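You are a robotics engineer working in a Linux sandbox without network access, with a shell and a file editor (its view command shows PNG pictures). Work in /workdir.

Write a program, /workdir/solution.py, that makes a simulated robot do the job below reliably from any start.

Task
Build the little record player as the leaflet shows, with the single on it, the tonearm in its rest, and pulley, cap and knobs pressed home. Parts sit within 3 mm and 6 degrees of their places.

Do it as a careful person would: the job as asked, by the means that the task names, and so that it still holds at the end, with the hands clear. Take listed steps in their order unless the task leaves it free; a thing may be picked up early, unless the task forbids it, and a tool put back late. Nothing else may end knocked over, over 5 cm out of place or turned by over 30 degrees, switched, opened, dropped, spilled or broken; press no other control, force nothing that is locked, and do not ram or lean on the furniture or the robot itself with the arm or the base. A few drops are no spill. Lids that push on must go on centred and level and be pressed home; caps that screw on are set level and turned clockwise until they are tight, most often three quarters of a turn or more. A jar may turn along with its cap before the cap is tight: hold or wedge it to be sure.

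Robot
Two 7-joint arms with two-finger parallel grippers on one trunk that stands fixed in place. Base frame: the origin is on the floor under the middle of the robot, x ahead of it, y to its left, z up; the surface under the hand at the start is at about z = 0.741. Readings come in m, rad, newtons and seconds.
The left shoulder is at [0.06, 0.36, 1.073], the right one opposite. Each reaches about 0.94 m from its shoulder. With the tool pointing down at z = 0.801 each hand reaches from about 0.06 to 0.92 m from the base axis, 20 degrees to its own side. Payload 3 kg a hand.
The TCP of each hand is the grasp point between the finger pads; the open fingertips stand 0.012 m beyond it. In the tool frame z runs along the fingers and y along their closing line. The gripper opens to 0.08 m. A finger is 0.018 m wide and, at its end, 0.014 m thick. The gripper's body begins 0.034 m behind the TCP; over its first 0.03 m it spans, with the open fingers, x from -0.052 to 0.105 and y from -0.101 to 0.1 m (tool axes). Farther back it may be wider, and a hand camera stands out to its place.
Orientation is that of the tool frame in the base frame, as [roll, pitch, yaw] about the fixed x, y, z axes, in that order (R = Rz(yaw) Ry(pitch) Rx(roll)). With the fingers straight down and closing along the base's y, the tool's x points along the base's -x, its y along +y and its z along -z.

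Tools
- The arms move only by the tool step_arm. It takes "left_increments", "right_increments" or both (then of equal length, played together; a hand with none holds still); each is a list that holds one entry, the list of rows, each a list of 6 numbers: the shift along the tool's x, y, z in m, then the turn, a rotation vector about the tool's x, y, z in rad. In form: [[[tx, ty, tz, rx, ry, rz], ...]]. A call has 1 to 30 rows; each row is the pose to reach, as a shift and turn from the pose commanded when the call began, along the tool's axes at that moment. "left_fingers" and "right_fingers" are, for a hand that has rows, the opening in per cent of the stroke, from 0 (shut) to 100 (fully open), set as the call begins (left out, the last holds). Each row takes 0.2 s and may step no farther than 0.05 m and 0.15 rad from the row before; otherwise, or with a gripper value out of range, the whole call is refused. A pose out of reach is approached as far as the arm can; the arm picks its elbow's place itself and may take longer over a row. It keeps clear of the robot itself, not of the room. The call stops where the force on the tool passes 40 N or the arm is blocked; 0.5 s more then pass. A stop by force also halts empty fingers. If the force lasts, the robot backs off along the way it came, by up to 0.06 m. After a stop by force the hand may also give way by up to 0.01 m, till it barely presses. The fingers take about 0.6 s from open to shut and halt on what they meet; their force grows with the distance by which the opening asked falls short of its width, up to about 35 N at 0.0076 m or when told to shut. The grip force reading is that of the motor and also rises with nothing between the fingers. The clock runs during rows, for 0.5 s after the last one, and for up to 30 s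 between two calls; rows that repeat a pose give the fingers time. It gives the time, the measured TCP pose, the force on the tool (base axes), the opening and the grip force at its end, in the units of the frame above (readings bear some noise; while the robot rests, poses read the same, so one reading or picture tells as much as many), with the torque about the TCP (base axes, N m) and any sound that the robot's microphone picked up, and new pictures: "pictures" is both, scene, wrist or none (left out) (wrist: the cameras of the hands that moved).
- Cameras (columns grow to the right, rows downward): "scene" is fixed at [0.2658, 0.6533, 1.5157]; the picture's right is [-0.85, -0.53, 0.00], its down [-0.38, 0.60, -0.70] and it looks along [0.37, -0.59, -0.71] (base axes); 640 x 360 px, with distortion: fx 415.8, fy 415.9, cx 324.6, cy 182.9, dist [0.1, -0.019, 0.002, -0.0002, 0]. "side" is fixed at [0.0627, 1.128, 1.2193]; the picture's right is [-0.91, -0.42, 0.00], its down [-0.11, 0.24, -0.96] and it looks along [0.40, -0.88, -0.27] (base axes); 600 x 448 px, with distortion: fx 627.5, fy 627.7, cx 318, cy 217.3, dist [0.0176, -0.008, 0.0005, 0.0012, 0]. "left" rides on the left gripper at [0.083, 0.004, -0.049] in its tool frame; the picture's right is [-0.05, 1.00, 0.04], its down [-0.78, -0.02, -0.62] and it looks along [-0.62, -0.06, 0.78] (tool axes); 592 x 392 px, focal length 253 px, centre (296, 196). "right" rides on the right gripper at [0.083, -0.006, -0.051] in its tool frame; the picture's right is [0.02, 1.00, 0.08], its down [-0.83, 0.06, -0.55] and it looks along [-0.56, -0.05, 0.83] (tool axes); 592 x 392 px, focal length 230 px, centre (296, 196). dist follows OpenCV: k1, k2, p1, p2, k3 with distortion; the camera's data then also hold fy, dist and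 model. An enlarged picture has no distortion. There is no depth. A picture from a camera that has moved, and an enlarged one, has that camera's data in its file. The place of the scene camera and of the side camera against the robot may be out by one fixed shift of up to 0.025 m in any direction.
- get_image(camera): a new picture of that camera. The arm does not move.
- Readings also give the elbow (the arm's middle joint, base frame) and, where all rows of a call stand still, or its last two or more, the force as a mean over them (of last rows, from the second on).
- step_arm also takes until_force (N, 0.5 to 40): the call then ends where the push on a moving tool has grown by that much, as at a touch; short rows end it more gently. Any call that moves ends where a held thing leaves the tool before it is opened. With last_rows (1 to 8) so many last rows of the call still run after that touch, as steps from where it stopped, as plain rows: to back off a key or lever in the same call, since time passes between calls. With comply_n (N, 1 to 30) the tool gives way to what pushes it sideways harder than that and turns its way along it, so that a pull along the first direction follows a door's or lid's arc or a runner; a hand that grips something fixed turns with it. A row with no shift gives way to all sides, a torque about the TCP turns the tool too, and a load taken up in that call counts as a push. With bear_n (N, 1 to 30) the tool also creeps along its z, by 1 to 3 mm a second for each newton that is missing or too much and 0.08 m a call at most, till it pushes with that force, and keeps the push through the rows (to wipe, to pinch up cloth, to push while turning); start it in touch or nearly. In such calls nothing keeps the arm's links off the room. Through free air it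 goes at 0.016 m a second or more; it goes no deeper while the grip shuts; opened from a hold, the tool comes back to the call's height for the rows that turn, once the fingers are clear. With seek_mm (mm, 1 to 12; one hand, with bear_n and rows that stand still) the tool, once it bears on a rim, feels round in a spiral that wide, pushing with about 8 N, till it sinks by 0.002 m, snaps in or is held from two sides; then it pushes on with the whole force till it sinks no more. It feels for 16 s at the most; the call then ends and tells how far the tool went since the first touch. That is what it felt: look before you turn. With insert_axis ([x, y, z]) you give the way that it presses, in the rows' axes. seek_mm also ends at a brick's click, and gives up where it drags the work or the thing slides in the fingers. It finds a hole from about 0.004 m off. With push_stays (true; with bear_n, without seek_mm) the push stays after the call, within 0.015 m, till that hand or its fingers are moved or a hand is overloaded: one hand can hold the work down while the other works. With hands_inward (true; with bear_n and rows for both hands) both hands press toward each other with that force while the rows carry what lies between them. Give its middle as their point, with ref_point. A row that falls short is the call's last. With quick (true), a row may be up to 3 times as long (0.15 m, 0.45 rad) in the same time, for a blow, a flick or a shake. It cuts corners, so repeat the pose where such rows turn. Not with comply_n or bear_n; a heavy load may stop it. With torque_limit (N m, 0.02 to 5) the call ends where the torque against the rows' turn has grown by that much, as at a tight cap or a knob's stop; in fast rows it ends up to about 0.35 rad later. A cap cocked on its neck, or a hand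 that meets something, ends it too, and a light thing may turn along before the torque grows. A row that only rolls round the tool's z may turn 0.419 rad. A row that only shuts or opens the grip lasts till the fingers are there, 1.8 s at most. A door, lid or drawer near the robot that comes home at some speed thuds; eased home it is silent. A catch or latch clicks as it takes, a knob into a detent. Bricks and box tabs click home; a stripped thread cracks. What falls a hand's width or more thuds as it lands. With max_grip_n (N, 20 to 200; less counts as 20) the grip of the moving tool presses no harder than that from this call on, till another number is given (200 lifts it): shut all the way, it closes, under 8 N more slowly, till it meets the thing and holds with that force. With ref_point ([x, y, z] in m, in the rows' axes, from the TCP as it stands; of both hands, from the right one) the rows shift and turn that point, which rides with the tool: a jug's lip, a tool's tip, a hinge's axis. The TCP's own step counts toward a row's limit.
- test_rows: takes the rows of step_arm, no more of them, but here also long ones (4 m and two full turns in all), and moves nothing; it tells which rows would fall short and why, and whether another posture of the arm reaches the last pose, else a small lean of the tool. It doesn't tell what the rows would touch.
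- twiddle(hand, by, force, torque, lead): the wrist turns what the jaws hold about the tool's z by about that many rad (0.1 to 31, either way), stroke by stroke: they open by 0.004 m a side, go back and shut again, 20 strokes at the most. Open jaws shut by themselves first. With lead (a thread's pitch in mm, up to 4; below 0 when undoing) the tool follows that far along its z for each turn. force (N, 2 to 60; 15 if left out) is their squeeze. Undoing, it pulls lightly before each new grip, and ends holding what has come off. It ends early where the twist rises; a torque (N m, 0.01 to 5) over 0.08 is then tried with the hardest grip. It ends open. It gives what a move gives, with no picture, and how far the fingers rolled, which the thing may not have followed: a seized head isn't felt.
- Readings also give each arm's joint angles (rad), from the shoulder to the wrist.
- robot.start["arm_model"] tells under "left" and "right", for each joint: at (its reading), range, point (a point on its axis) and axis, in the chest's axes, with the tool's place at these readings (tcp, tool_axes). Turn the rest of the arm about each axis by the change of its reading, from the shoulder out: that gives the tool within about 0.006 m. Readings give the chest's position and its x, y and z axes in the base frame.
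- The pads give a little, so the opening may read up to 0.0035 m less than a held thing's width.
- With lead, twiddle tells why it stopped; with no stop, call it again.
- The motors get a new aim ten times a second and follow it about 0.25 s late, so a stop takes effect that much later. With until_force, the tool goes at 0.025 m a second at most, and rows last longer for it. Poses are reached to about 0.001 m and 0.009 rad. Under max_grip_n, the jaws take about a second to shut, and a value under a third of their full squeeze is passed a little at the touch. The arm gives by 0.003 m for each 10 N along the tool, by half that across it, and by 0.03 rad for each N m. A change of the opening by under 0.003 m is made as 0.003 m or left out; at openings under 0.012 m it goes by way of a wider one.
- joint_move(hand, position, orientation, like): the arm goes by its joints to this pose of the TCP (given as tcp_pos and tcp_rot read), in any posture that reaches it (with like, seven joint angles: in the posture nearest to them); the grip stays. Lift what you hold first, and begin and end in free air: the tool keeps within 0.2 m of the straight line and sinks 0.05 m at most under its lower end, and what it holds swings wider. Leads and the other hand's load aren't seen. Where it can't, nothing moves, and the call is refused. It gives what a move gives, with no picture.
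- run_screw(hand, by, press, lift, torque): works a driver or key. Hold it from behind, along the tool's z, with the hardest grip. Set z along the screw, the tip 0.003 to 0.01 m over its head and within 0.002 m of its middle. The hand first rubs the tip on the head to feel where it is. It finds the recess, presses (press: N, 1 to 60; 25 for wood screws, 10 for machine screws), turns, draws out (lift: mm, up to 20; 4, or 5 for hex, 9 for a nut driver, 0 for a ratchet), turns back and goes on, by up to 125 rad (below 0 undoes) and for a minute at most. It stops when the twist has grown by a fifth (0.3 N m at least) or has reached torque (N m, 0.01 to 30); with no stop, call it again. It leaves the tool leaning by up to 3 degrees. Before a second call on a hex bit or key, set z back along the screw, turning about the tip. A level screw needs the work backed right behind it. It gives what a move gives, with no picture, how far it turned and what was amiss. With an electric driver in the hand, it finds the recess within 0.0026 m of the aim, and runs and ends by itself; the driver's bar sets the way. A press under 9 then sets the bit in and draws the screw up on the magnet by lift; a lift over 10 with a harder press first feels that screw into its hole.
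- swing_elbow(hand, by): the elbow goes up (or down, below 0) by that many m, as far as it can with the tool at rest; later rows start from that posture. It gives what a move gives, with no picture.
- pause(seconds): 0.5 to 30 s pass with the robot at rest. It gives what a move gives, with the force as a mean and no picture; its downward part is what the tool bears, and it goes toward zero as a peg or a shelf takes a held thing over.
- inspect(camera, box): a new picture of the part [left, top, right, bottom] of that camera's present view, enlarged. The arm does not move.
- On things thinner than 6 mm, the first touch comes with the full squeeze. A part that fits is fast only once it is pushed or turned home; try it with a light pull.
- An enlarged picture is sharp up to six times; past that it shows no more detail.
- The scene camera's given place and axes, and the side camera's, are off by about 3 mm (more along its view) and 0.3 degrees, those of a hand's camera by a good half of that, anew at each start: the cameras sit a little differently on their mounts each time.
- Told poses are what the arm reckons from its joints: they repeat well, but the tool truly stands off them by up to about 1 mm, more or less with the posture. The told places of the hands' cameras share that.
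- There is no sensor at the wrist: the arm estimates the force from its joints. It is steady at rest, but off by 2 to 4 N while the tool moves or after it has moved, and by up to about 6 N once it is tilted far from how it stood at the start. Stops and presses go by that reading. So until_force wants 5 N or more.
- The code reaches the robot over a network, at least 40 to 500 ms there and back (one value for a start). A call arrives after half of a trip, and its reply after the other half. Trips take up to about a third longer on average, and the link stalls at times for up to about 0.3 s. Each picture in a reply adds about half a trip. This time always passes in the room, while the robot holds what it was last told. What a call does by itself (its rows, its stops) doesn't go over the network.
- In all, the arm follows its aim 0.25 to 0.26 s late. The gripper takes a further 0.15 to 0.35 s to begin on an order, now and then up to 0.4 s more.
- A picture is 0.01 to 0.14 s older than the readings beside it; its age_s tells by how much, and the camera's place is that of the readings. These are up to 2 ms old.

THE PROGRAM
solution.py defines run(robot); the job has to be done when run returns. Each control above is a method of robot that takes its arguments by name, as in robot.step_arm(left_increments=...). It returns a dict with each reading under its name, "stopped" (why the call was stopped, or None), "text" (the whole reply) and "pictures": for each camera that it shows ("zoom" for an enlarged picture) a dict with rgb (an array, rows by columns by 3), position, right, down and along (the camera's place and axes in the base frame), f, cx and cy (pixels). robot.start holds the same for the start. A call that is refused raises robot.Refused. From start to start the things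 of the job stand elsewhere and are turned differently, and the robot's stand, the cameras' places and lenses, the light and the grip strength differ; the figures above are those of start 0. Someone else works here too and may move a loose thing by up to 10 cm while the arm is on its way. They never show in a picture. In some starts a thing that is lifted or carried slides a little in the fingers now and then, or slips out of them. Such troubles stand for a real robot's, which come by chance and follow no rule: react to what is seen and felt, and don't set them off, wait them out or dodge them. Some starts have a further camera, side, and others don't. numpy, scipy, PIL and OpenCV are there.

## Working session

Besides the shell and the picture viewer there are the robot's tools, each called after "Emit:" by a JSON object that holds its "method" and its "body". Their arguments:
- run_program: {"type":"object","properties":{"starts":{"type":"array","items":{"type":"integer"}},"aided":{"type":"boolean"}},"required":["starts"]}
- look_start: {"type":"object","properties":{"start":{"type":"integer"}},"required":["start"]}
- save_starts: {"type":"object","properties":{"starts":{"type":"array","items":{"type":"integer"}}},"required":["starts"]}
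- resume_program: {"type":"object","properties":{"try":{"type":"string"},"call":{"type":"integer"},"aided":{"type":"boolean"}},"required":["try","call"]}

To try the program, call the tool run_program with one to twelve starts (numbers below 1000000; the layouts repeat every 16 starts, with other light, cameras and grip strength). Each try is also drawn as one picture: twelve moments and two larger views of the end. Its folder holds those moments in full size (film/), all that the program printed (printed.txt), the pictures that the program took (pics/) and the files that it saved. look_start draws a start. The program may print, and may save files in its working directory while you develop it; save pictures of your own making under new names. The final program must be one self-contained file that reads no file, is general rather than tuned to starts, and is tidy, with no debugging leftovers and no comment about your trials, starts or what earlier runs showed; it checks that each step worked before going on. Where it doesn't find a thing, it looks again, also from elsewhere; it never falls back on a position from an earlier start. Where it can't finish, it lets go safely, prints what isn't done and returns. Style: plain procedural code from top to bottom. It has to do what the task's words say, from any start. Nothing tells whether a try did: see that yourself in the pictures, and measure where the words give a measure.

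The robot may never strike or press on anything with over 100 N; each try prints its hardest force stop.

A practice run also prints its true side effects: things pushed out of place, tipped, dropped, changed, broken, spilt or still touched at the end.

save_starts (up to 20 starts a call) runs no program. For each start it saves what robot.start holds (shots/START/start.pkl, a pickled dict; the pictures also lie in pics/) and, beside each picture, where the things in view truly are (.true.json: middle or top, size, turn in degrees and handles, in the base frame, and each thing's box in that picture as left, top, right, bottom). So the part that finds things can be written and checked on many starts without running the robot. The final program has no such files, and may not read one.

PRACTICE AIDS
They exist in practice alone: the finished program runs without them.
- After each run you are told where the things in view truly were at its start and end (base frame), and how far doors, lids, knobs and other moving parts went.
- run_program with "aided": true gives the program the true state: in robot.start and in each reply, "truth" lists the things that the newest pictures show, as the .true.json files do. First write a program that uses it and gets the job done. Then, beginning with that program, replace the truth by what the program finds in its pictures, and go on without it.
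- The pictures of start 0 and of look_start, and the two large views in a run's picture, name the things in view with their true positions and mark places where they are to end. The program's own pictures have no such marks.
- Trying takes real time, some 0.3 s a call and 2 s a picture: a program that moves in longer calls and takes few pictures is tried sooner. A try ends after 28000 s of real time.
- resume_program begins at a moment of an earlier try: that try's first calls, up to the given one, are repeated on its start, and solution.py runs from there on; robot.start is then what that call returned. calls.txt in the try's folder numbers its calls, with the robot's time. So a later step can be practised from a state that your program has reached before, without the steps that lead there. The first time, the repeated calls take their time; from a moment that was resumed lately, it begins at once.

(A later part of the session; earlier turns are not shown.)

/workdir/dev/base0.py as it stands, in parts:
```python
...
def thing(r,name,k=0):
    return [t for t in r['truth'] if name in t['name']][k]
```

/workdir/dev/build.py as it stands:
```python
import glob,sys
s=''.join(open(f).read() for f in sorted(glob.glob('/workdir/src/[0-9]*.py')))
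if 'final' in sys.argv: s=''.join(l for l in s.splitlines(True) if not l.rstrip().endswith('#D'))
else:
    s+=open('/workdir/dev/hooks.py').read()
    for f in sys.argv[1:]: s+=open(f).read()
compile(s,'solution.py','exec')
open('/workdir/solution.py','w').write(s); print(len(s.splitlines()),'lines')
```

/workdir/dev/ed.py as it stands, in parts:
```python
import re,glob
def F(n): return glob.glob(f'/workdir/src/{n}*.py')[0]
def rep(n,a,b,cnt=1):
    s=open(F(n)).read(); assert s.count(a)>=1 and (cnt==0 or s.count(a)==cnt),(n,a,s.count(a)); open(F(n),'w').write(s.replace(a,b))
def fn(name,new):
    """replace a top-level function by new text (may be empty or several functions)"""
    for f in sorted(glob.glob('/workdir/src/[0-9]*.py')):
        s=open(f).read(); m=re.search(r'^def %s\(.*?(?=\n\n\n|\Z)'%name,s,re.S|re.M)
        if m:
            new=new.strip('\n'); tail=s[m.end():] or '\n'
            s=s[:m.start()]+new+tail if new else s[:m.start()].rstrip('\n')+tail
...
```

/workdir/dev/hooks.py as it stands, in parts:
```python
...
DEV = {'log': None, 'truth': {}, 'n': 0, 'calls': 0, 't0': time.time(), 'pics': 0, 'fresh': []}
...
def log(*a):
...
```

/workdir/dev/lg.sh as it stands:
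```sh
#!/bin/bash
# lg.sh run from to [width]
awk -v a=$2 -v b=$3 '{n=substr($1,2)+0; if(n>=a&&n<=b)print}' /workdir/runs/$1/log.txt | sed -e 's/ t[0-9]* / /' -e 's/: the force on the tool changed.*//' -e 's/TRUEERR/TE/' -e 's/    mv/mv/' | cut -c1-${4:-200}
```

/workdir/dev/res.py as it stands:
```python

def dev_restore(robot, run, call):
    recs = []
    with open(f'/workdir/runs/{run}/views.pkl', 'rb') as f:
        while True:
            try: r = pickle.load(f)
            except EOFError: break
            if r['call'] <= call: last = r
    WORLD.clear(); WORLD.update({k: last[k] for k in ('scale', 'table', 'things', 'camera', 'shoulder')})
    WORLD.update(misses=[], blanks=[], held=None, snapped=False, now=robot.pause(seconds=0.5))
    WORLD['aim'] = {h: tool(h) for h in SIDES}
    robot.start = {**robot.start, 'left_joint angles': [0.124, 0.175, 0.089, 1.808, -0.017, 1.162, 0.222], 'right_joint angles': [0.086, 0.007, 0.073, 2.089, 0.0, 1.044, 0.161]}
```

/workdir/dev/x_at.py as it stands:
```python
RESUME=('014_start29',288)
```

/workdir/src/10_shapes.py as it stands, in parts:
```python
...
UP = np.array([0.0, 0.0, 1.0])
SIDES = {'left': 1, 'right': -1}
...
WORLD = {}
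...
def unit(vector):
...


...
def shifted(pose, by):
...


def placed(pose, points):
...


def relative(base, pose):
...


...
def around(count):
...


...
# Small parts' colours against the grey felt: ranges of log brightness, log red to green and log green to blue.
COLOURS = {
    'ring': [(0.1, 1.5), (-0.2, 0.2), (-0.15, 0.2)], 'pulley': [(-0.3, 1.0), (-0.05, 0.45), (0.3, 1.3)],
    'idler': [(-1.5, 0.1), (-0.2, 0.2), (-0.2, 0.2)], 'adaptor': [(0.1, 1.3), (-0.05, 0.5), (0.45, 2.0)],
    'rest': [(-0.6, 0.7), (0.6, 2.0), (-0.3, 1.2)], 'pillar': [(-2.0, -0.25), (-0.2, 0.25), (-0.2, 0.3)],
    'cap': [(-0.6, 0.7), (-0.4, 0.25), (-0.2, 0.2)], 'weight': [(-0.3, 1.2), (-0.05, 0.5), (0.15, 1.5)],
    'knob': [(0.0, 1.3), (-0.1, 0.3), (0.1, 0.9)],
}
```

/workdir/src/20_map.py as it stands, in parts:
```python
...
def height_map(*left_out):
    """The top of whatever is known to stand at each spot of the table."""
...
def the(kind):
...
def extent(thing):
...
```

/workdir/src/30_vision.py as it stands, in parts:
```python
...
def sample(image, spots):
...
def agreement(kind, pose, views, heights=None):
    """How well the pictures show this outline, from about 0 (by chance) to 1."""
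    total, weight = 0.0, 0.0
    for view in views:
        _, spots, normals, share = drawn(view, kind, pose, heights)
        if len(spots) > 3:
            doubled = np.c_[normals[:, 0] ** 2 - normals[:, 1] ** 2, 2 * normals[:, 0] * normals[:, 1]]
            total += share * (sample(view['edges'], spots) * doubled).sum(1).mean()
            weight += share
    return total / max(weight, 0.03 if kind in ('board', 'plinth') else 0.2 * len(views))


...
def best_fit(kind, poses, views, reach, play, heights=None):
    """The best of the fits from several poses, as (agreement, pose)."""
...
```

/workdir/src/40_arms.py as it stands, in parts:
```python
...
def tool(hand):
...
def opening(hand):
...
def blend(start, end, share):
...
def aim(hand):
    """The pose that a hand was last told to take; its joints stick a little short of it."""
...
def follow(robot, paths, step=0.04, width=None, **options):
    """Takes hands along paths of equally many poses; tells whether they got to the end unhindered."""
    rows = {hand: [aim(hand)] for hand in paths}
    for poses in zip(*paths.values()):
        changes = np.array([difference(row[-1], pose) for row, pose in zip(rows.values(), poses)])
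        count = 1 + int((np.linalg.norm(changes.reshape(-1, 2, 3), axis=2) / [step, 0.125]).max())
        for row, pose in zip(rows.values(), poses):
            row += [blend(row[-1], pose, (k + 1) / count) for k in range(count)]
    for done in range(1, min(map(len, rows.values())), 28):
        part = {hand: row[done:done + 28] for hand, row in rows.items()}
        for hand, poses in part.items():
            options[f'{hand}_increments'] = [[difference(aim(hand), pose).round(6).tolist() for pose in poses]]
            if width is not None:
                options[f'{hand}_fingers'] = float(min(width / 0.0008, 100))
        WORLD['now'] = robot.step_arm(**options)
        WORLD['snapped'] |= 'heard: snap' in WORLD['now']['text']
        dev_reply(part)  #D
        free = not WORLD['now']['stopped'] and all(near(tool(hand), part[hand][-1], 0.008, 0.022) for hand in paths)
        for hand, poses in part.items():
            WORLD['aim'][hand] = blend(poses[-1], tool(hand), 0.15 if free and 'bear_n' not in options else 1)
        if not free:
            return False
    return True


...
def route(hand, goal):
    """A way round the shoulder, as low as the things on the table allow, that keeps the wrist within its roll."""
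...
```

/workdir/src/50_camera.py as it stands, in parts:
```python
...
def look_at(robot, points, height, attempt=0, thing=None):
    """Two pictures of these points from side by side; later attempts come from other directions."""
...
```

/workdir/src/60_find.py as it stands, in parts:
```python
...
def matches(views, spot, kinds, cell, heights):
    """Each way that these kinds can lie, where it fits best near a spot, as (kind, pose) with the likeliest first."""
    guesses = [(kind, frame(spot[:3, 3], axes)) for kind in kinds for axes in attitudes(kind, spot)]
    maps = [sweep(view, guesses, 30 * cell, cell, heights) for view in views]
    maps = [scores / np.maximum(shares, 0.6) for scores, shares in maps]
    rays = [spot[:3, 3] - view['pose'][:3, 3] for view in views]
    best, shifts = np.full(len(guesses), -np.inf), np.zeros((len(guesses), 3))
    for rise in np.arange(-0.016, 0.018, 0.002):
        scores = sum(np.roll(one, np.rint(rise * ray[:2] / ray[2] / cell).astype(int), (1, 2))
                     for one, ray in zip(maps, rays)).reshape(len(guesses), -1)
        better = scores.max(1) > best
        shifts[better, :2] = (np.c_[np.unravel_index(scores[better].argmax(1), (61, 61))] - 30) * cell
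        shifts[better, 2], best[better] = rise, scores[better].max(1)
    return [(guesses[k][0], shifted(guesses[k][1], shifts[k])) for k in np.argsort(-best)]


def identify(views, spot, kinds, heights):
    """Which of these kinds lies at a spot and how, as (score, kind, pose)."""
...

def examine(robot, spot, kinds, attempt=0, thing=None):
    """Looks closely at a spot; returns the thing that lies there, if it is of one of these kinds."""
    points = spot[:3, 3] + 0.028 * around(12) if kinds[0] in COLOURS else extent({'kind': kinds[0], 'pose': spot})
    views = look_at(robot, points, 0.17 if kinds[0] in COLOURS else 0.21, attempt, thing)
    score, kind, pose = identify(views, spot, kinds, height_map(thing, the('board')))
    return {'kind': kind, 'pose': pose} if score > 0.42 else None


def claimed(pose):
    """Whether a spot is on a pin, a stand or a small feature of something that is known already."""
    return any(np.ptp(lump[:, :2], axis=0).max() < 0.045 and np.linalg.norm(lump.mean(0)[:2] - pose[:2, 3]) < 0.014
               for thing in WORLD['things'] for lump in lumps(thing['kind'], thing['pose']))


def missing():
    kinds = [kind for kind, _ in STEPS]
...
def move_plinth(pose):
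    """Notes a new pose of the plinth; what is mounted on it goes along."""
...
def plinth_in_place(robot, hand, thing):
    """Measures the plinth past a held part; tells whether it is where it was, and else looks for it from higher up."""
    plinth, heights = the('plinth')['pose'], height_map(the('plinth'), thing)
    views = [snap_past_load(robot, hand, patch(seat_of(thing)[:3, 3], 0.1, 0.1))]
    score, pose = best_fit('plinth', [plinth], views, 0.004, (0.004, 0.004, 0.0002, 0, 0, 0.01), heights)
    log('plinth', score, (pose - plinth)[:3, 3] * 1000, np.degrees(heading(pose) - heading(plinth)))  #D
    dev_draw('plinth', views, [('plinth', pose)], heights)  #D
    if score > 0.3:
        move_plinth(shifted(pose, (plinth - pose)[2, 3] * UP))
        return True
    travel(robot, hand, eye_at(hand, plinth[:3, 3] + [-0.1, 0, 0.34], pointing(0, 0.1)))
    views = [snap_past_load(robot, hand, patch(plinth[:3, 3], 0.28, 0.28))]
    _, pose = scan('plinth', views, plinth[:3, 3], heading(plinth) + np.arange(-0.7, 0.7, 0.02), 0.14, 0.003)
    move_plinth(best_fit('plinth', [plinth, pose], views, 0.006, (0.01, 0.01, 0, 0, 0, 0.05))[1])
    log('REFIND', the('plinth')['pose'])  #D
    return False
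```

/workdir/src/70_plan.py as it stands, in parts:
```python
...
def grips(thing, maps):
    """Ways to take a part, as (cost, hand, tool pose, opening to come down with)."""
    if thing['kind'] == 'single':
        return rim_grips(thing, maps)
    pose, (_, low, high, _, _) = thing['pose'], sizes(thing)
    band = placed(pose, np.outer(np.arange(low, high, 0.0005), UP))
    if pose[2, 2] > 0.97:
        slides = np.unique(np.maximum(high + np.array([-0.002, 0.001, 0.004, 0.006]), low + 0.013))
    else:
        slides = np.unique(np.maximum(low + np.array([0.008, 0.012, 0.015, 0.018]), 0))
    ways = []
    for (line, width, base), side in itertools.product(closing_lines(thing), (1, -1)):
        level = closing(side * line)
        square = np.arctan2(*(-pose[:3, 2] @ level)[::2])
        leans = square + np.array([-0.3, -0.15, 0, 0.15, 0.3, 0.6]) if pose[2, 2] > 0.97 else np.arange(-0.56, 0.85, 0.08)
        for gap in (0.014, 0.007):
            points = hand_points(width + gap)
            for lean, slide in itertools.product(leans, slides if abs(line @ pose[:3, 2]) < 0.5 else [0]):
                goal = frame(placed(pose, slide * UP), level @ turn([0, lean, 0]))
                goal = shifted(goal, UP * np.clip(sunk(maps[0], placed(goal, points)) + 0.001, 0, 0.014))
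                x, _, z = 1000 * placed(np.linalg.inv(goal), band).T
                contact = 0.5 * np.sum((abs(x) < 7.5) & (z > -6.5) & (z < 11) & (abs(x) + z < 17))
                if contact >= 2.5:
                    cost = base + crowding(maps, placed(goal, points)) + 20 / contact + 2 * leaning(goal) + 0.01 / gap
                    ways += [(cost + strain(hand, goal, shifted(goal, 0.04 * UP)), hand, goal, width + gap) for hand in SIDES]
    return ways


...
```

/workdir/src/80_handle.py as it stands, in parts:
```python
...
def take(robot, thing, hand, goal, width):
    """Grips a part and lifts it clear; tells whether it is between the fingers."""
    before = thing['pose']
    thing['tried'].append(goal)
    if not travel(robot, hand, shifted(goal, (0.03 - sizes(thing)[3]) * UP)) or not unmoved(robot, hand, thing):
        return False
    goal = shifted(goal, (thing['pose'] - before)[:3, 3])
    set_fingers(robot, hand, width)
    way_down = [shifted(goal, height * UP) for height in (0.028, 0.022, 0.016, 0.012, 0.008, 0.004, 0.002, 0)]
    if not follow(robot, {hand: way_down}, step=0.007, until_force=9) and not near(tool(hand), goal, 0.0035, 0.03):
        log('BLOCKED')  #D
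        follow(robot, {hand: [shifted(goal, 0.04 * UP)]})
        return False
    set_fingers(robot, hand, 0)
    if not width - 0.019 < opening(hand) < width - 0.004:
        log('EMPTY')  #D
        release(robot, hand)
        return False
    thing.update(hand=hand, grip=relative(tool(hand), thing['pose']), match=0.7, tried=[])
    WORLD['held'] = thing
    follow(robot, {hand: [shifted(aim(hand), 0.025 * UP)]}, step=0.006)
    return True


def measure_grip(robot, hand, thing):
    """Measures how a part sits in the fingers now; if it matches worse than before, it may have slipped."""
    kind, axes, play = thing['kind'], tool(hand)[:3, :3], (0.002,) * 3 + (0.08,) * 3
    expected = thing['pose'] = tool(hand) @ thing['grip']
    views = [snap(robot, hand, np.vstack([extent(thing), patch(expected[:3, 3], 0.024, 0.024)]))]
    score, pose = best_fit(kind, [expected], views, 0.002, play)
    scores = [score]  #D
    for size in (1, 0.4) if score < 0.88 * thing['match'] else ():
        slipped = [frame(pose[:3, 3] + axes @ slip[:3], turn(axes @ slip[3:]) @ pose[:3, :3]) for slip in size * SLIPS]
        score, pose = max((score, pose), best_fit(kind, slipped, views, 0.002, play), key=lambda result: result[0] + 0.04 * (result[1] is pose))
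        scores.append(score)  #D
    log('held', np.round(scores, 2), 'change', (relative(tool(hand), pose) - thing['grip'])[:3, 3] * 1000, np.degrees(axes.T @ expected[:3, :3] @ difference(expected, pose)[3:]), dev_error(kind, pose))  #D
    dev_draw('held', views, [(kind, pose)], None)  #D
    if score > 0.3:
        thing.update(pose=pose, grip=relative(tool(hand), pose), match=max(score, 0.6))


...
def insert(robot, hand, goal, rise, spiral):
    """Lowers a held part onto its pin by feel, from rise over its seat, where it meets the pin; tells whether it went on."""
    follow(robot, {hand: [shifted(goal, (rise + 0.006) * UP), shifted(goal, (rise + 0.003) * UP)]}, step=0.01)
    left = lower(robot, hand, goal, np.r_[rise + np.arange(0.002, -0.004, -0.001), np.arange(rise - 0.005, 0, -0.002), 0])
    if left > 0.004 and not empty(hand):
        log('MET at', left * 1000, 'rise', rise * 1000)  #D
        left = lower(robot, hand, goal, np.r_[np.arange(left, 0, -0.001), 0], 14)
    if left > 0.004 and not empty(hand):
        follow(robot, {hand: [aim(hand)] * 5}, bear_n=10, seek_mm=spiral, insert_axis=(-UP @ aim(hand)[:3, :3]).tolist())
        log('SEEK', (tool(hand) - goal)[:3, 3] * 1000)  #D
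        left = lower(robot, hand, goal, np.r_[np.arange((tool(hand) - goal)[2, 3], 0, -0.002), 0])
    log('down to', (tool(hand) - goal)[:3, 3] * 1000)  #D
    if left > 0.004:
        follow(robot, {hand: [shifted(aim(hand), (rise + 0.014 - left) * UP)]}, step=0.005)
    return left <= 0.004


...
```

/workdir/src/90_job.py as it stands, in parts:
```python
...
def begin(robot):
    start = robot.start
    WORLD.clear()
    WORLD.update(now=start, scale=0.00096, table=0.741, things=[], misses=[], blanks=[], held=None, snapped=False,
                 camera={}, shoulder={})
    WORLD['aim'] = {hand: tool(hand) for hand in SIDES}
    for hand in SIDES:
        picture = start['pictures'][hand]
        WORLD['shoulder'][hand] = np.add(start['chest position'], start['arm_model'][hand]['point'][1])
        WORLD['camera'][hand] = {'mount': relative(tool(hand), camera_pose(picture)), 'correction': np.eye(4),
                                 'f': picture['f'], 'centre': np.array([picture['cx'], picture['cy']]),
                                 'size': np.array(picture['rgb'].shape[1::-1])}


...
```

```bash
cd /workdir/dev && python - <<'EOF'
from ed import *
import re
s=open(F('10')).read()
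s=s[:s.index("COLOURS = {")]+'''COLOURS = {
    'ring': [(0.1, 1.5), (-0.2, 0.2), (-0.2, 0.2)], 'pulley': [(-0.3, 1.1), (-0.1, 0.45), (0.2, 2.0)],
    'idler': [(-1.5, 0.2), (-0.2, 0.2), (-0.2, 0.2)], 'adaptor': [(0.1, 1.3), (-0.05, 0.5), (0.45, 5.0)],
    'rest': [(-0.7, 0.9), (0.55, 5.0), (-0.4, 5.0)], 'pillar': [(-2.0, -0.25), (-0.5, 0.25), (-0.2, 0.3)],
    'cap': [(-0.6, 0.7), (-0.4, 0.25), (-0.2, 0.2)], 'weight': [(-0.3, 1.2), (-0.1, 0.5), (0.15, 2.0)],
    'knob': [(-0.1, 1.3), (-0.15, 0.3), (0.0, 1.1)],
}
'''
open(F('10'),'w').write(s)
rep('30','''    """How well the pictures show this outline, from about 0 (by chance) to 1."""''','''    """How well the pictures show this outline, from about 0 (by chance) to 1; edges of all directions count alike."""''')
rep('30','''            total += share * (sample(view['edges'], spots) * doubled).sum(1).mean()
''','''            support = (sample(view['edges'], spots) * doubled).sum(1)
            total += share * np.average(support, weights=1.1 - doubled @ doubled.mean(0))
''')
rep('60',"np.arange(-0.016, 0.018, 0.002)","np.arange(-0.018, 0.025, 0.002)")
fn('examine','''
def examine(robot, spot, kinds, attempt=0, thing=None):
    """The thing of one of these kinds that lies at a spot, or None; a faint match counts only if a second look agrees."""
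    points = spot[:3, 3] + 0.028 * around(12) if kinds[0] in COLOURS else extent({'kind': kinds[0], 'pose': spot})
    faint = None
    for look in (attempt, attempt + 1):
        views = look_at(robot, points, 0.17 if kinds[0] in COLOURS else 0.21, look, thing)
        score, kind, pose = identify(views, spot, kinds, height_map(thing, the('board')))
        if score < 0.35:
            break
        if score > 0.53 or (faint == kind and np.linalg.norm((pose - spot)[:3, 2:] * [0.01, 1]) < 0.003):
            return {'kind': kind, 'pose': pose}
        faint, points, spot = kind, points + (pose - spot)[:3, 3], pose
    return None
''')
rep('60','''        move_plinth(shifted(pose, (plinth - pose)[2, 3] * UP))
''','''        trust = 0.3 if thing['kind'] == 'single' else 1
        move_plinth(blend(plinth, shifted(pose, (plinth - pose)[2, 3] * UP), trust))
''')
rep('40','''        for hand, poses in part.items():
            WORLD['aim'][hand] = blend(poses[-1], tool(hand), 0.15 if free and 'bear_n' not in options else 1)
        if not free:
''','''        for hand, poses in part.items():
            WORLD['calm'][hand] = WORLD['calm'][hand] + 1 if free and 'bear_n' not in options else 0
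            WORLD['aim'][hand] = blend(poses[-1], tool(hand), np.clip(1 / (WORLD['calm'][hand] + 0.5), 0.15, 1))
        if 'left the tool' in WORLD['now']['text']:
            WORLD['now'] = robot.pause(seconds=2)
        if not free:
''')
rep('90',"camera={}, shoulder={})","camera={}, shoulder={}, calm=dict.fromkeys(SIDES, 0))")
rep('80','''        log('SEEK', (tool(hand) - goal)[:3, 3] * 1000)  #D
''','''        log('SEEK', (tool(hand) - goal)[:3, 3] * 1000)  #D
        felt = (tool(hand) - goal)[:3, 3] * [1, 1, 0]
        goal = shifted(goal, unit(felt) * max(np.linalg.norm(felt) - 0.0015, 0))
''')
rep('80',"thing.update(hand=hand, grip=relative(tool(hand), thing['pose']), match=0.7, tried=[])","grip = relative(tool(hand), thing['pose'])\n    thing.update(hand=hand, grip=grip, first_grip=grip, match=0.7, tried=[])")
rep('80',"best_fit(kind, [expected], views, 0.002, play)","best_fit(kind, [expected, tool(hand) @ thing['first_grip']], views, 0.002, play)")
rep('70',"low + 0.013))","low + 0.0135))")
rep('70',"placed(goal, points)) + 0.001, 0, 0.014))","placed(goal, points)) + 0.0013, 0, 0.014))")
EOF
sed -i "s/snapped=False, now/snapped=False, calm=dict.fromkeys(SIDES, 0), now/" res.py
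cat > x_drop.py <<'EOF'

# stress test: every part is let fall once on its way
_travel, _mount = travel, mount
DROP = {'rng': None, 'done': set()}
def travel(robot, hand, goal, alone=True):
    th = WORLD['held']
    if th and id(th) not in DROP['done'] and hand == th['hand'] and th['kind'] in DROP_KINDS:
        DROP['done'].add(id(th))
        if DROP['rng'] is None: DROP['rng'] = np.random.default_rng(int(1e7 * abs(robot.start['left_tcp_pos'][0])))
        way = route(hand, goal); k = DROP['rng'].integers(1, len(way) + 1)
        follow(robot, {hand: way[:k]})
        follow(robot, {hand: [aim(hand)] * 2}, width=opening(hand) + 0.006)
        follow(robot, {hand: [aim(hand)] * 2}, width=0)
        WORLD['now'] = robot.pause(seconds=2)
        log('DROPPED', th['kind'], tool(hand))
        return False
    return _travel(robot, hand, goal, alone)
def mount(robot, thing):
    if not _mount(robot, thing):
        print('FAILED', thing['kind'], DEV['calls']); log('FAILED', thing['kind'], thing['pose'])
        return thing['kind'] not in ('ring', 'platter', 'adaptor', 'pillar', 'tonearm', 'rest', 'single')
    return True
EOF
cd .. && echo "DROP_KINDS=list(SIZES)" > dev/x_at.py && python dev/build.py dev/x_at.py dev/x_drop.py
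```

```text
1674 lines
```

Emit:
{"method": "run_program", "body": {"starts": [32,33,34,36,38,39], "aided": true}}

```text
start 32: the program ran to its end; ended at 1006 s after 405 calls; force stops 0; side effects: none; picture: runs/020_start32/film.png
truly, at the start (base frame, m): record player plinth middle [0.624, -0.043, 0.797], turned -90.0 degrees; idler wheel middle [0.466, 0.268, 0.755], turned 49.0 degrees; white bearing ring middle [0.456, 0.204, 0.754], turned -23.0 degrees; spoked platter middle [0.644, 0.223, 0.758], turned 167.0 degrees; yellow single adaptor middle [0.47, 0.152, 0.757], turned -76.0 degrees; vinyl single middle [0.642, -0.3, 0.785], turned -104.0 degrees; arm pillar middle [0.441, -0.213, 0.765], turned -116.0 degrees; red arm rest middle [0.417, -0.446, 0.76], turned -120.0 degrees; tonearm middle [0.471, -0.009, 0.773], turned -180.0 degrees; brass counterweight middle [0.484, 0.308, 0.757], turned -11.0 degrees; motor pulley middle [0.588, -0.38, 0.757], turned 40.0 degrees; steel pivot cap middle [0.589, -0.223, 0.758], turned -4.0 degrees; cream knob middle [0.422, -0.276, 0.749], turned 144.0 degrees; cream knob middle [0.453, -0.373, 0.758], turned -7.0 degrees; record player project board middle [0.589, -0.029, 0.765], turned -90.0 degrees
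truly, at the end (base frame, m): record player plinth middle [0.624, -0.043, 0.797], turned -90.0 degrees; idler wheel middle [0.466, 0.268, 0.755], turned 49.0 degrees; white bearing ring middle [0.624, -0.005, 0.797], turned -26.0 degrees; spoked platter middle [0.644, 0.223, 0.758], turned 167.0 degrees; yellow single adaptor middle [0.47, 0.152, 0.757], turned -76.0 degrees; vinyl single middle [0.642, -0.3, 0.785], turned -104.0 degrees; arm pillar middle [0.441, -0.213, 0.765], turned -116.0 degrees; red arm rest middle [0.417, -0.446, 0.76], turned -120.0 degrees; tonearm middle [0.471, -0.009, 0.773], turned -180.0 degrees; brass counterweight middle [0.484, 0.308, 0.757], turned -11.0 degrees; motor pulley middle [0.589, -0.381, 0.757], turned -43.0 degrees; steel pivot cap middle [0.589, -0.223, 0.758], turned -4.0 degrees; cream knob middle [0.422, -0.276, 0.749], turned 144.0 degrees; cream knob middle [0.453, -0.373, 0.758], turned -7.0 degrees
FAILED ring 399
JUDGE pulley [286 -106 -49.4] t90 y0; idler [-341 -226 -52.1] t0 y0; platter [-228 20 -51.4] t0 y0; adaptor [-157 -154 -66.1] t0 y0; single [295 18 -32.9] t0 y0; rest [304 -184 -53.2] t0 y-30.0; pillar [70.7 -245 -43.5] t0 y0; tonearm [-138 -162 -59.5] t0 y-90.0; cap [80.7 -96.7 -85.6] t0 y0; weight [-450 -233 -81.2] t0 y0; knob [346 -121 -54.9] t0 y0; knob [184 -121 -54.9] t0 y0
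calls 405 pics 162 real 1262 cpu 208
Not done, these parts are not in their seats: ring, pulley, idler, platter, adaptor, single, rest, pillar, tonearm, cap, weight, knob, knob.

start 33: the program ran to its end; ended at 870 s after 420 calls; force stops 0; side effects: none; picture: runs/020_start33/film.png
truly, at the start (base frame, m): record player plinth middle [0.621, 0.137, 0.803], turned -88.0 degrees; idler wheel middle [0.383, 0.359, 0.759], turned 90.0 degrees; white bearing ring middle [0.432, 0.46, 0.758], turned 5.0 degrees; spoked platter middle [0.547, 0.384, 0.761], turned -71.0 degrees; yellow single adaptor middle [0.46, 0.294, 0.76], turned 68.0 degrees; vinyl single middle [0.649, -0.159, 0.789], turned 104.0 degrees; arm pillar middle [0.463, -0.24, 0.768], turned -37.0 degrees; red arm rest middle [0.51, -0.207, 0.774], turned 22.0 degrees; tonearm middle [0.444, 0.13, 0.777], turned -174.0 degrees; brass counterweight middle [0.68, -0.26, 0.76], turned -10.0 degrees; motor pulley middle [0.383, 0.472, 0.76], turned 83.0 degrees; steel pivot cap middle [0.439, -0.145, 0.761], turned 81.0 degrees; cream knob middle [0.412, 0.055, 0.761], turned -104.0 degrees; cream knob middle [0.448, -0.096, 0.761], turned 106.0 degrees; record player project board middle [0.569, 0.121, 0.769], turned -84.0 degrees
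truly, at the end (base frame, m): record player plinth middle [0.62, 0.137, 0.803], turned -88.0 degrees; idler wheel middle [0.693, 0.109, 0.812], turned 89.0 degrees; white bearing ring middle [0.619, 0.177, 0.802], turned 6.0 degrees; spoked platter middle [0.619, 0.177, 0.814], turned -73.0 degrees; yellow single adaptor middle [0.46, 0.294, 0.76], turned 68.0 degrees; vinyl single middle [0.649, -0.159, 0.789], turned 104.0 degrees; arm pillar middle [0.463, -0.24, 0.768], turned -37.0 degrees; red arm rest middle [0.51, -0.207, 0.774], turned 22.0 degrees; tonearm middle [0.444, 0.13, 0.777], turned -174.0 degrees; brass counterweight middle [0.68, -0.26, 0.76], turned -10.0 degrees; motor pulley middle [0.696, 0.087, 0.811], turned -99.0 degrees; steel pivot cap middle [0.439, -0.145, 0.761], turned 81.0 degrees; cream knob middle [0.412, 0.055, 0.761], turned -104.0 degrees; cream knob middle [0.448, -0.096, 0.761], turned 106.0 degrees; purple band t-shirt middle [0.695, 0.732, 0.787], its own corners (two of the hem, then the upper outer ends) [[0.564, 0.719, 0.748], [0.7, 0.757, 0.745], [0.604, 0.6, 0.745], [0.61, 0.788, 0.745]], the middle of its top edge [0.825, 0.716, 0.749], 13% lying open
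FAILED platter 414
JUDGE adaptor [-123 -154 -69.5] t0 y0; single [336 18.7 -35] t0 y0; rest [236 -97.5 -45.1] t0 y-70.0; pillar [267 -235 -46.2] t0 y0; tonearm [-108 -185 -62.3] t0 y-86.0; cap [172 -255 -90] t0 y0; weight [295 -51.3 -85.3] t0 y0; knob [193 -126 -48.4] t0 y0; knob [23.1 -126 -48.4] t0 y0
calls 420 pics 157 real 922 cpu 127
Not done, these parts are not in their seats: platter, adaptor, single, rest, pillar, tonearm, cap, weight, knob, knob.

start 34: the program ran to its end; ended at 1084 s after 562 calls; force stops 0; side effects: none; picture: runs/020_start34/film.png
truly, at the start (base frame, m): record player plinth middle [0.684, 0.013, 0.794], turned -93.0 degrees; idler wheel middle [0.524, 0.276, 0.753], turned -35.0 degrees; white bearing ring middle [0.471, 0.184, 0.75], turned -127.0 degrees; spoked platter middle [0.672, 0.308, 0.756], turned -129.0 degrees; yellow single adaptor middle [0.503, 0.18, 0.755], turned 68.0 degrees; vinyl single middle [0.73, -0.241, 0.782], turned -51.0 degrees; arm pillar middle [0.483, -0.093, 0.753], turned -164.0 degrees; red arm rest middle [0.493, -0.132, 0.758], turned -177.0 degrees; tonearm middle [0.53, 0.025, 0.771], turned -173.0 degrees; brass counterweight middle [0.804, -0.132, 0.755], turned 80.0 degrees; motor pulley middle [0.612, 0.192, 0.755], turned 22.0 degrees; steel pivot cap middle [0.747, -0.335, 0.756], turned 128.0 degrees; cream knob middle [0.529, -0.21, 0.756], turned -38.0 degrees; cream knob middle [0.554, -0.175, 0.756], turned 46.0 degrees; record player project board middle [0.647, 0.019, 0.763], turned -83.0 degrees
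truly, at the end (base frame, m): record player plinth middle [0.683, 0.013, 0.794], turned -93.0 degrees; idler wheel middle [0.748, -0.019, 0.803], turned -37.0 degrees; white bearing ring middle [0.685, 0.05, 0.794], turned 175.0 degrees; spoked platter middle [0.686, 0.05, 0.805], turned -139.0 degrees; yellow single adaptor middle [0.685, 0.05, 0.818], turned 64.0 degrees; vinyl single middle [0.794, -0.209, 0.767], turned -59.0 degrees; arm pillar middle [0.483, -0.093, 0.753], turned -164.0 degrees; red arm rest middle [0.493, -0.132, 0.758], turned -177.0 degrees; tonearm middle [0.53, 0.025, 0.771], turned -173.0 degrees; brass counterweight middle [0.812, -0.123, 0.755], turned 91.0 degrees; motor pulley middle [0.749, -0.041, 0.803], turned 168.0 degrees; steel pivot cap middle [0.747, -0.335, 0.756], turned 128.0 degrees; cream knob middle [0.529, -0.21, 0.756], turned -38.0 degrees; cream knob middle [0.554, -0.175, 0.756], turned 46.0 degrees
FAILED single 557
JUDGE single [253 122 -47.7] t19 y0; rest [57.3 -159 -52] t0 y-84.0; pillar [18.8 -255 -52.4] t0 y0; tonearm [-106 -162 -58] t0 y-80.0; cap [247 21.5 -83.9] t0 y0; weight [31.6 44.7 -79.6] t0 y0; knob [306 -39.4 -45] t0 y0; knob [146 -39.4 -45] t0 y0
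calls 562 pics 178 real 1307 cpu 144
Not done, these parts are not in their seats: single, rest, pillar, tonearm, cap, weight, knob, knob.

start 36: the program ran to its end; ended at 1062 s after 380 calls; force stops 0; side effects: none; picture: runs/020_start36/film.png
truly, at the start (base frame, m): record player plinth middle [0.671, 0.002, 0.803], turned -91.0 degrees; idler wheel middle [0.486, -0.018, 0.76], turned 64.0 degrees; white bearing ring middle [0.549, 0.206, 0.759], turned -160.0 degrees; spoked platter middle [0.68, 0.324, 0.763], turned 178.0 degrees; yellow single adaptor middle [0.512, 0.187, 0.762], turned -34.0 degrees; vinyl single middle [0.678, -0.28, 0.79], turned -83.0 degrees; arm pillar middle [0.559, -0.219, 0.77], turned -138.0 degrees; red arm rest middle [0.458, -0.171, 0.765], turned 129.0 degrees; tonearm middle [0.509, 0.017, 0.778], turned 179.0 degrees; brass counterweight middle [0.63, -0.174, 0.762], turned 42.0 degrees; motor pulley middle [0.569, 0.301, 0.762], turned -12.0 degrees; steel pivot cap middle [0.554, -0.308, 0.763], turned 154.0 degrees; cream knob middle [0.495, -0.16, 0.763], turned -79.0 degrees; cream knob middle [0.609, -0.385, 0.763], turned -66.0 degrees; record player project board middle [0.627, -0.005, 0.77], turned -91.0 degrees
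truly, at the end (base frame, m): record player plinth middle [0.671, 0.002, 0.803], turned -91.0 degrees; idler wheel middle [0.486, -0.018, 0.76], turned 64.0 degrees; white bearing ring middle [0.672, 0.04, 0.802], turned -154.0 degrees; spoked platter middle [0.68, 0.324, 0.763], turned 178.0 degrees; yellow single adaptor middle [0.512, 0.187, 0.762], turned -34.0 degrees; vinyl single middle [0.678, -0.28, 0.79], turned -83.0 degrees; arm pillar middle [0.559, -0.219, 0.77], turned -138.0 degrees; red arm rest middle [0.458, -0.171, 0.765], turned 129.0 degrees; tonearm middle [0.509, 0.017, 0.778], turned 179.0 degrees; brass counterweight middle [0.63, -0.174, 0.762], turned 42.0 degrees; motor pulley middle [0.57, 0.305, 0.762], turned 75.0 degrees; steel pivot cap middle [0.554, -0.308, 0.763], turned 154.0 degrees; cream knob middle [0.495, -0.16, 0.763], turned -79.0 degrees; cream knob middle [0.609, -0.385, 0.763], turned -66.0 degrees
FAILED ring 374
JUDGE pulley [-353 -178 -49.9] t90 y0; idler [-6.8 -253 -52.5] t0 y0; platter [-284 3.4 -51.9] t0 y0; adaptor [-144 -162 -66.7] t0 y0; single [320 11.9 -33.5] t0 y0; rest [76.5 -186 -53.7] t0 y40.0; pillar [123 -170 -44] t0 y0; tonearm [-117 -171 -60.2] t0 y-90.0; cap [212 -174 -86.4] t0 y0; weight [76.5 -132 -81.9] t0 y0; knob [279 -91.4 -46.4] t0 y0; knob [115 -91.4 -46.4] t0 y0
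calls 380 pics 156 real 1157 cpu 198
Not done, these parts are not in their seats: ring, pulley, idler, platter, adaptor, single, rest, pillar, tonearm, cap, weight, knob, knob.

start 38: the program ran to its end; ended at 1081 s after 472 calls; force stops 0; side effects: none; picture: runs/020_start38/film.png
truly, at the start (base frame, m): record player plinth middle [0.615, -0.036, 0.797], turned -80.0 degrees; idler wheel middle [0.47, 0.26, 0.753], turned 120.0 degrees; white bearing ring middle [0.568, 0.136, 0.752], turned -25.0 degrees; spoked platter middle [0.616, 0.292, 0.756], turned 129.0 degrees; yellow single adaptor middle [0.447, 0.119, 0.754], turned 141.0 degrees; vinyl single middle [0.666, -0.34, 0.784], turned 93.0 degrees; arm pillar middle [0.683, -0.216, 0.763], turned -175.0 degrees; red arm rest middle [0.416, -0.131, 0.758], turned -176.0 degrees; tonearm middle [0.461, -0.046, 0.772], turned -175.0 degrees; brass counterweight middle [0.466, -0.335, 0.755], turned 85.0 degrees; motor pulley middle [0.485, 0.159, 0.755], turned -167.0 degrees; steel pivot cap middle [0.492, -0.452, 0.756], turned 171.0 degrees; cream knob middle [0.691, -0.428, 0.756], turned -56.0 degrees; cream knob middle [0.607, -0.418, 0.756], turned 34.0 degrees; record player project board middle [0.587, -0.056, 0.763], turned -85.0 degrees
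truly, at the end (base frame, m): record player plinth middle [0.616, -0.036, 0.797], turned -80.0 degrees; idler wheel middle [0.691, -0.055, 0.806], turned 155.0 degrees; white bearing ring middle [0.609, 0.003, 0.796], turned -33.0 degrees; spoked platter middle [0.609, 0.003, 0.808], turned 129.0 degrees; yellow single adaptor middle [0.447, 0.119, 0.754], turned 141.0 degrees; vinyl single middle [0.666, -0.34, 0.784], turned 93.0 degrees; arm pillar middle [0.683, -0.216, 0.763], turned -175.0 degrees; red arm rest middle [0.416, -0.131, 0.758], turned -176.0 degrees; tonearm middle [0.461, -0.046, 0.772], turned -175.0 degrees; brass counterweight middle [0.466, -0.335, 0.755], turned 85.0 degrees; motor pulley middle [0.698, -0.077, 0.806], turned 90.0 degrees; steel pivot cap middle [0.492, -0.452, 0.756], turned 171.0 degrees; cream knob middle [0.691, -0.428, 0.756], turned -56.0 degrees; cream knob middle [0.607, -0.418, 0.756], turned 34.0 degrees; purple band t-shirt middle [0.718, 0.554, 0.781], its own corners (two of the hem, then the upper outer ends) [[0.587, 0.542, 0.742], [0.723, 0.579, 0.739], [0.626, 0.422, 0.739], [0.633, 0.61, 0.739]], the middle of its top edge [0.848, 0.537, 0.743], 13% lying open; folded purple t-shirt middle [0.532, 0.844, 0.767], turned -84.0 degrees
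FAILED platter 466
JUDGE adaptor [-142 -140 -70.1] t0 y0; single [348 -3.5 -34.6] t0 y0; rest [-46 -189 -55.7] t0 y84.0; pillar [84 -30.4 -45.7] t0 y0; tonearm [-127 -164 -62.1] t0 y85.0; cap [283 -260 -89.8] t0 y0; weight [164 -298 -85] t0 y0; knob [494 10.4 -47.9] t0 y0; knob [323 10.4 -47.9] t0 y0
calls 472 pics 169 real 1131 cpu 137
Not done, these parts are not in their seats: platter, adaptor, single, rest, pillar, tonearm, cap, weight, knob, knob.

start 39: the program ran to its end; ended at 1547 s after 709 calls; force stops 0; side effects: none; picture: runs/020_start39/film.png
truly, at the start (base frame, m): record player plinth middle [0.62, 0.08, 0.787], turned -101.0 degrees; idler wheel middle [0.533, 0.351, 0.746], turned 115.0 degrees; white bearing ring middle [0.517, 0.426, 0.745], turned 20.0 degrees; spoked platter middle [0.679, 0.304, 0.749], turned 175.0 degrees; yellow single adaptor middle [0.48, 0.249, 0.747], turned -95.0 degrees; vinyl single middle [0.631, -0.211, 0.775], turned 74.0 degrees; arm pillar middle [0.72, -0.181, 0.755], turned 78.0 degrees; red arm rest middle [0.421, -0.069, 0.751], turned -162.0 degrees; tonearm middle [0.476, 0.084, 0.763], turned 177.0 degrees; brass counterweight middle [0.495, -0.114, 0.748], turned -123.0 degrees; motor pulley middle [0.657, -0.11, 0.748], turned -118.0 degrees; steel pivot cap middle [0.545, 0.399, 0.749], turned -22.0 degrees; cream knob middle [0.564, -0.118, 0.749], turned -78.0 degrees; cream knob middle [0.484, -0.178, 0.749], turned 92.0 degrees; record player project board middle [0.591, 0.059, 0.756], turned -93.0 degrees; record player leaflet middle [0.907, 0.195, 0.869], turned -96.0 degrees
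truly, at the end (base frame, m): record player plinth middle [0.621, 0.081, 0.787], turned -101.0 degrees; idler wheel middle [0.681, 0.04, 0.796], turned 88.0 degrees; white bearing ring middle [0.629, 0.117, 0.787], turned 7.0 degrees; spoked platter middle [0.629, 0.118, 0.798], turned 169.0 degrees; yellow single adaptor middle [0.629, 0.118, 0.811], turned -96.0 degrees; vinyl single middle [0.629, 0.118, 0.806], turned 63.0 degrees; arm pillar middle [0.662, -0.026, 0.797], turned 148.0 degrees; red arm rest middle [0.58, -0.01, 0.802], turned -101.0 degrees; tonearm middle [0.557, 0.057, 0.79], turned 69.0 degrees; brass counterweight middle [0.495, -0.114, 0.748], turned -123.0 degrees; motor pulley middle [0.68, 0.018, 0.796], turned 53.0 degrees; steel pivot cap middle [0.545, 0.399, 0.749], turned -22.0 degrees; cream knob middle [0.565, -0.118, 0.749], turned -78.0 degrees; cream knob middle [0.484, -0.178, 0.749], turned 92.0 degrees
FAILED tonearm 703
JUDGE tonearm [-67 -66.9 -31.5] t149 y-10.0; cap [-396 -196 -83.5] t0 y0; weight [117 -178 -79.1] t0 y0; knob [318 63.1 -44.3] t0 y0; knob [157 63.1 -44.3] t0 y0
calls 709 pics 238 real 1794 cpu 219
Not done, these parts are not in their seats: tonearm, cap, weight, knob, knob.
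```

```bash
cd /workdir && cat > dev/tr.sh <<'EOF'
#!/bin/bash
# tr.sh run from to : compact trace without moves
/workdir/dev/lg.sh $1 $2 $3 400 | grep -v -E "^#[0-9]+mv" | grep -v -E " (plinth|down to|calib)" | sed -E 's/(identify <[^>]*> [a-z]+[-0-9.]+)( [a-z]+[-0-9.]+)*/\1/; s/identify/id/; s/destination/dest/; s/before grip/pre/; s/([0-9]{3})\.[0-9]/\1/g' | cut -c1-${4:-120}
EOF
chmod +x dev/tr.sh; for s in 32 36; do n=$(grep -m1 DROPPED runs/020_start$s/log.txt | cut -d' ' -f1 | tr -d '#'); dev/tr.sh 020_start$s $n $((n+62)) | head -26; echo; done
```

```text
#153 DROPPED ring <624 -5.0 862 y-30 t179>
#153 LOST <624 -5.0 862 y-30 t179>
#160 id <619 -23.6 850 y-172 t85.3> ring-0.09 TE [-4.7 -18.6 53.2] tilt 0
#165 id <623 -4.2 813 y-44 t89.5> ring0.20 TE [-0.5 0.8 16.7] tilt 0
#165 SEARCH 1 0 ['ring']
#169 blob 1.8 <767 -2.0 752 y-0 t0.0>
#174 id <778 -2.0 749 y2 t93.5> knob0.32 TE [356 274 0.4] tilt 0
#174 blob 1.66 <704 71.5 805 y-0 t0.0>
#178 id <713 72.5 788 y91 t88.8> pill0.30 TE [272 286 23.3] tilt 0
#178 blob 1.55 <533 -62.0 805 y-0 t0.0>
#182 id <517 -42.4 827 y-180 t94.7> idle0.22 TE [51.1 -310 72.9] tilt 0
#182 blob 1.49 <720 -3.5 805 y-0 t0.0>
#186 id <718 -24.3 818 y91 t88.9> pull0.22 TE [130 357 61.4] tilt 90
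#186 blob 1.46 <707 -174 805 y-0 t0.0>
#190 id <712 -193 788 y-91 t87.3> pill0.20 TE [271 20 23.7] tilt 0
#190 SEARCH 6 0 ['ring']
#212 UNTANGLE right [1.244, -0.66, -1.203, 2.367, -0.803, 1.21, -1.077]
#215 untangled [-0.222, -0.419, -0.255, 2.433, -0.113, 1.119, 0.096] <428 -561 1092 y-29 t180>

#145 DROPPED ring <672 40.3 874 y-1 t179>
#145 LOST <672 40.3 874 y-1 t179>
#152 id <685 20.3 863 y180 t0.9> ring-0.14 TE [13.5 -19.7 61.8] tilt 0
#157 id <671 40.4 820 y179 t87.7> ring0.20 TE [-0.8 0.4 18.1] tilt 0
#157 SEARCH 1 0 ['ring']
#162 blob 1.79 <825 17.7 757 y-0 t0.0>
#168 id <825 17.6 754 y-1 t90.0> knob0.27 TE [331 178 -8.3] tilt 0
#168 blob 1.77 <580 -16.8 810 y-0 t0.0>
#173 id <562 0.8 838 y178 t93.1> idle0.25 TE [76.8 18.8 78.4] tilt 0
#173 blob 1.7 <753 98.7 810 y-0 t0.0>
#178 id <773 79.7 813 y136 t28.4> cap0.18 TE [219 388 50.4] tilt 0
#178 blob 1.47 <582 77.7 810 y-0 t0.0>
#182 id <572 84.0 795 y180 t93.2> idle0.31 TE [86.9 102 35.4] tilt 0
#182 blob 1.46 <745 -130 810 y-0 t0.0>
#187 id <760 -143 799 y-134 t1.6> cap0.13 TE [206 164 36.6] tilt 0
#187 SEARCH 6 0 ['ring']
```

```bash
cd /workdir && for s in 33 38; do n=$(grep "DROPPED platter" runs/020_start$s/log.txt | cut -d' ' -f1 | tr -d '#'); dev/tr.sh 020_start$s $n $((n+22)) | head -8; echo; done; n=$(grep "DROPPED single" runs/020_start34/log.txt | cut -d' ' -f1 | tr -d '#'); dev/tr.sh 020_start34 $n $((n+42)) | head -18; echo;  n=$(grep "DROPPED tonearm" runs/020_start39/log.txt | cut -d' ' -f1 | tr -d '#'); dev/tr.sh 020_start39 $n $((n+42)) | head -12; python dev/ev.py 020 60 | sed -E 's/#[0-9]+ (held|pre|UNTANGLE|LOST) [^;]*;//g' | cut -c1-900
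```

```text
#284 DROPPED platter <618 176 871 y-2 t179>
#284 LOST <618 176 871 y-2 t179>
#291 id <615 179 823 y78 t11.2> plat0.30 TE [-3.5 2.3 9.2] tilt 0
#295 id <616 172 824 y78 t12.2> plat0.31 TE [-2.3 -5 10.6] tilt 0
#295 SEARCH 1 0 ['platter']
#299 leads platter [0.19]
#299 SEARCH 6 0 ['platter']

#315 DROPPED platter <607 3.1 871 y0 t179>
#315 LOST <607 3.1 871 y0 t179>
#322 id <604 1.5 818 y39 t11.2> plat0.30 TE [-4.9 -1.5 10.2] tilt 0
#327 id <604 -3.4 820 y40 t11.4> plat0.33 TE [-4.6 -6.4 12] tilt 0
#327 SEARCH 1 0 ['platter']
#331 leads platter [0.21]
#331 UNTANGLE right [1.504, 0.62, -1.223, 1.765, 0.639, 1.339, 0.098]
#334 untangled [-0.234, -0.417, -0.244, 2.431, -0.11, 1.117, 0.091] <428 -562 1093 y-29 t179>

#432 DROPPED single <700 -248 853 y-50 t179>
#432 LOST <700 -248 853 y-50 t179>
#439 id <766 -203 783 y-0 t18.3> sing0.30 TE [0.6 1.5 8.5] tilt 18
#443 id <766 -205 775 y2 t18.2> sing0.85 TE [0 -0.2 0.2] tilt 18
#443 == single aside 268 above -38.4 angle 18.2
#443 grip single 3.76 right <736 -241 790 y-39 t162> 0.0728
#446 pre 0.919 [-0.03 0.57 -0.26] TE [0 0.3 -0.1] tilt 18
#448 BLOCKED
#454 id <767 -204 774 y2 t18.0> sing0.79 TE [0.3 0 0.4] tilt 18
#454 == single aside 268 above -39.2 angle 18
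#454 grip single 3.58 right <768 -251 785 y2 t166> 0.0728
#456 pre 0.87 [-0.08 -0.05 -0.05] TE [0.2 -0 0.4] tilt 18
#458 BLOCKED
#464 id <767 -205 774 y3 t18.2> sing0.80 TE [0.6 -0.4 0.8] tilt 18
#464 == single aside 269 above -38.8 angle 18.2
#464 grip single 3.76 right <727 -229 789 y-59 t162> 0.0728
#466 pre 0.917 [0.01 0.18 -0.08] TE [0.6 -0.2 0.7] tilt 18
#468 BLOCKED

#555 DROPPED tonearm <577 14.0 853 y137 t170>
#555 LOST <577 14.0 853 y137 t170>
#563 id <630 17.3 795 y-133 t14.5> tone0.14 TE [32.7 -8.3 -4.4] tilt 149
#568 id <630 18.3 794 y-130 t14.1> tone0.18 TE [30.7 -9.2 -1.2] tilt 149
#568 SEARCH 1 0 ['tonearm']
#573 leads tonearm [0.38]
#578 id <417 -259 757 y178 t14.0> tone0.20 TE [-143 -264 -33] tilt 149
#578 SEARCH 6 0 ['tonearm']
* start32 #405 snaps 0 ring1 | cal2.26; #47 SEARCH  6 0 ['ring',; first#142;  #165 SEARCH ring 1 0 ['ring']; #190 SEARCH ring 6 0 ['ring'];  #247 SEARCH ring 6 1 ['ring'];  #309 SEARCH ring 6 2 ['ring'];  #372 MISS ring right goal <2;  #378 MISS ring right goal <2; #380 MISS ring right goal <1;  #386 MISS ring right goal <1
* start33 #420 snaps 1 ring3 idle3 plat1 | cal1.52; #46 SEARCH  6 0 ['ring',; first#137;      #295 SEARCH platter 1 0 ['platter; #299 SEARCH platter 6 0 ['platter; #337 SEARCH platter 6 1 ['platter;  #379 SEARCH platter 6 2 ['platter
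* start34 #562 snaps 1 ring3 pull6 idle3 plat3 adap3 sing12 | cal1.49; #47 SEARCH  6 0 ['ring',; first#141;     #256 MET pulley at 8.96 rise;  #309 MET idler at 9.7 rise 1; #311 STOP it sank and bears again, or is held from; #311 SEEK idler [-1.07 0.27 0;   #428 STOP the held thing left the tool; the comman;  #448 BLOCKED single; #458 BLOCKED single; #468 BLOCKED single; #478 BLOCKED single; #488 BLOCKED single; #502 STOP the held thing left the tool; the comman;  #514 SEARCH single 1 0 ['single'; #526 BLOCKED single; #536 BLOCKED single; #546 BLOCKED single; #556 BLOCKED single
* start36 #380 snaps 0 ring1 | cal1.52; #47 SEARCH  6 0 ['ring',; first#134;  #157 SEARCH ring 1 0 ['ring']; #187 SEARCH ring 6 0 ['ring'];  #239 SEARCH ring 6 1 ['ring']; #302 SEARCH ring 6 2 ['ring'];  #359 UNTANGLE ring left [1.553,
* start38 #472 snaps 1 ring3 pull5 idle3 plat1 | cal1.4; #46 SEARCH  6 0 ['ring',; first#139;   #233 MET pulley at 9.31 rise; #235 STOP it sank and bears again, or is held from; #235 SEEK pulley [-0.95 -0 0.7;  #291 MET idler at 11.2 rise;  #327 SEARCH platter 1 0 ['platter;  #339 SEARCH platter 6 0 ['platter;  #380 SEARCH platter 6 1 ['platter; #419 SEARCH platter 6 2 ['platter; #426 UNTANGLE platter left [1.021,
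* start39 #709 snaps 1 ring3 pull5 plat3 sing4 rest3 pill5 tone1 | cal1.09; #47 SEARCH  6 0 ['ring',; first#138;    #234 MET pulley at 9.18 rise;         #460 SEARCH pillar 1 0 ['pillar';    #568 SEARCH tonearm 1 0 ['tonearm; #578 SEARCH tonearm 6 0 ['tonearm; #617 SEARCH tonearm 6 1 ['tonearm; #658 SEARCH tonearm 6 2 ['tonearm; #665 UNTANGLE tonearm left [1.951,
```

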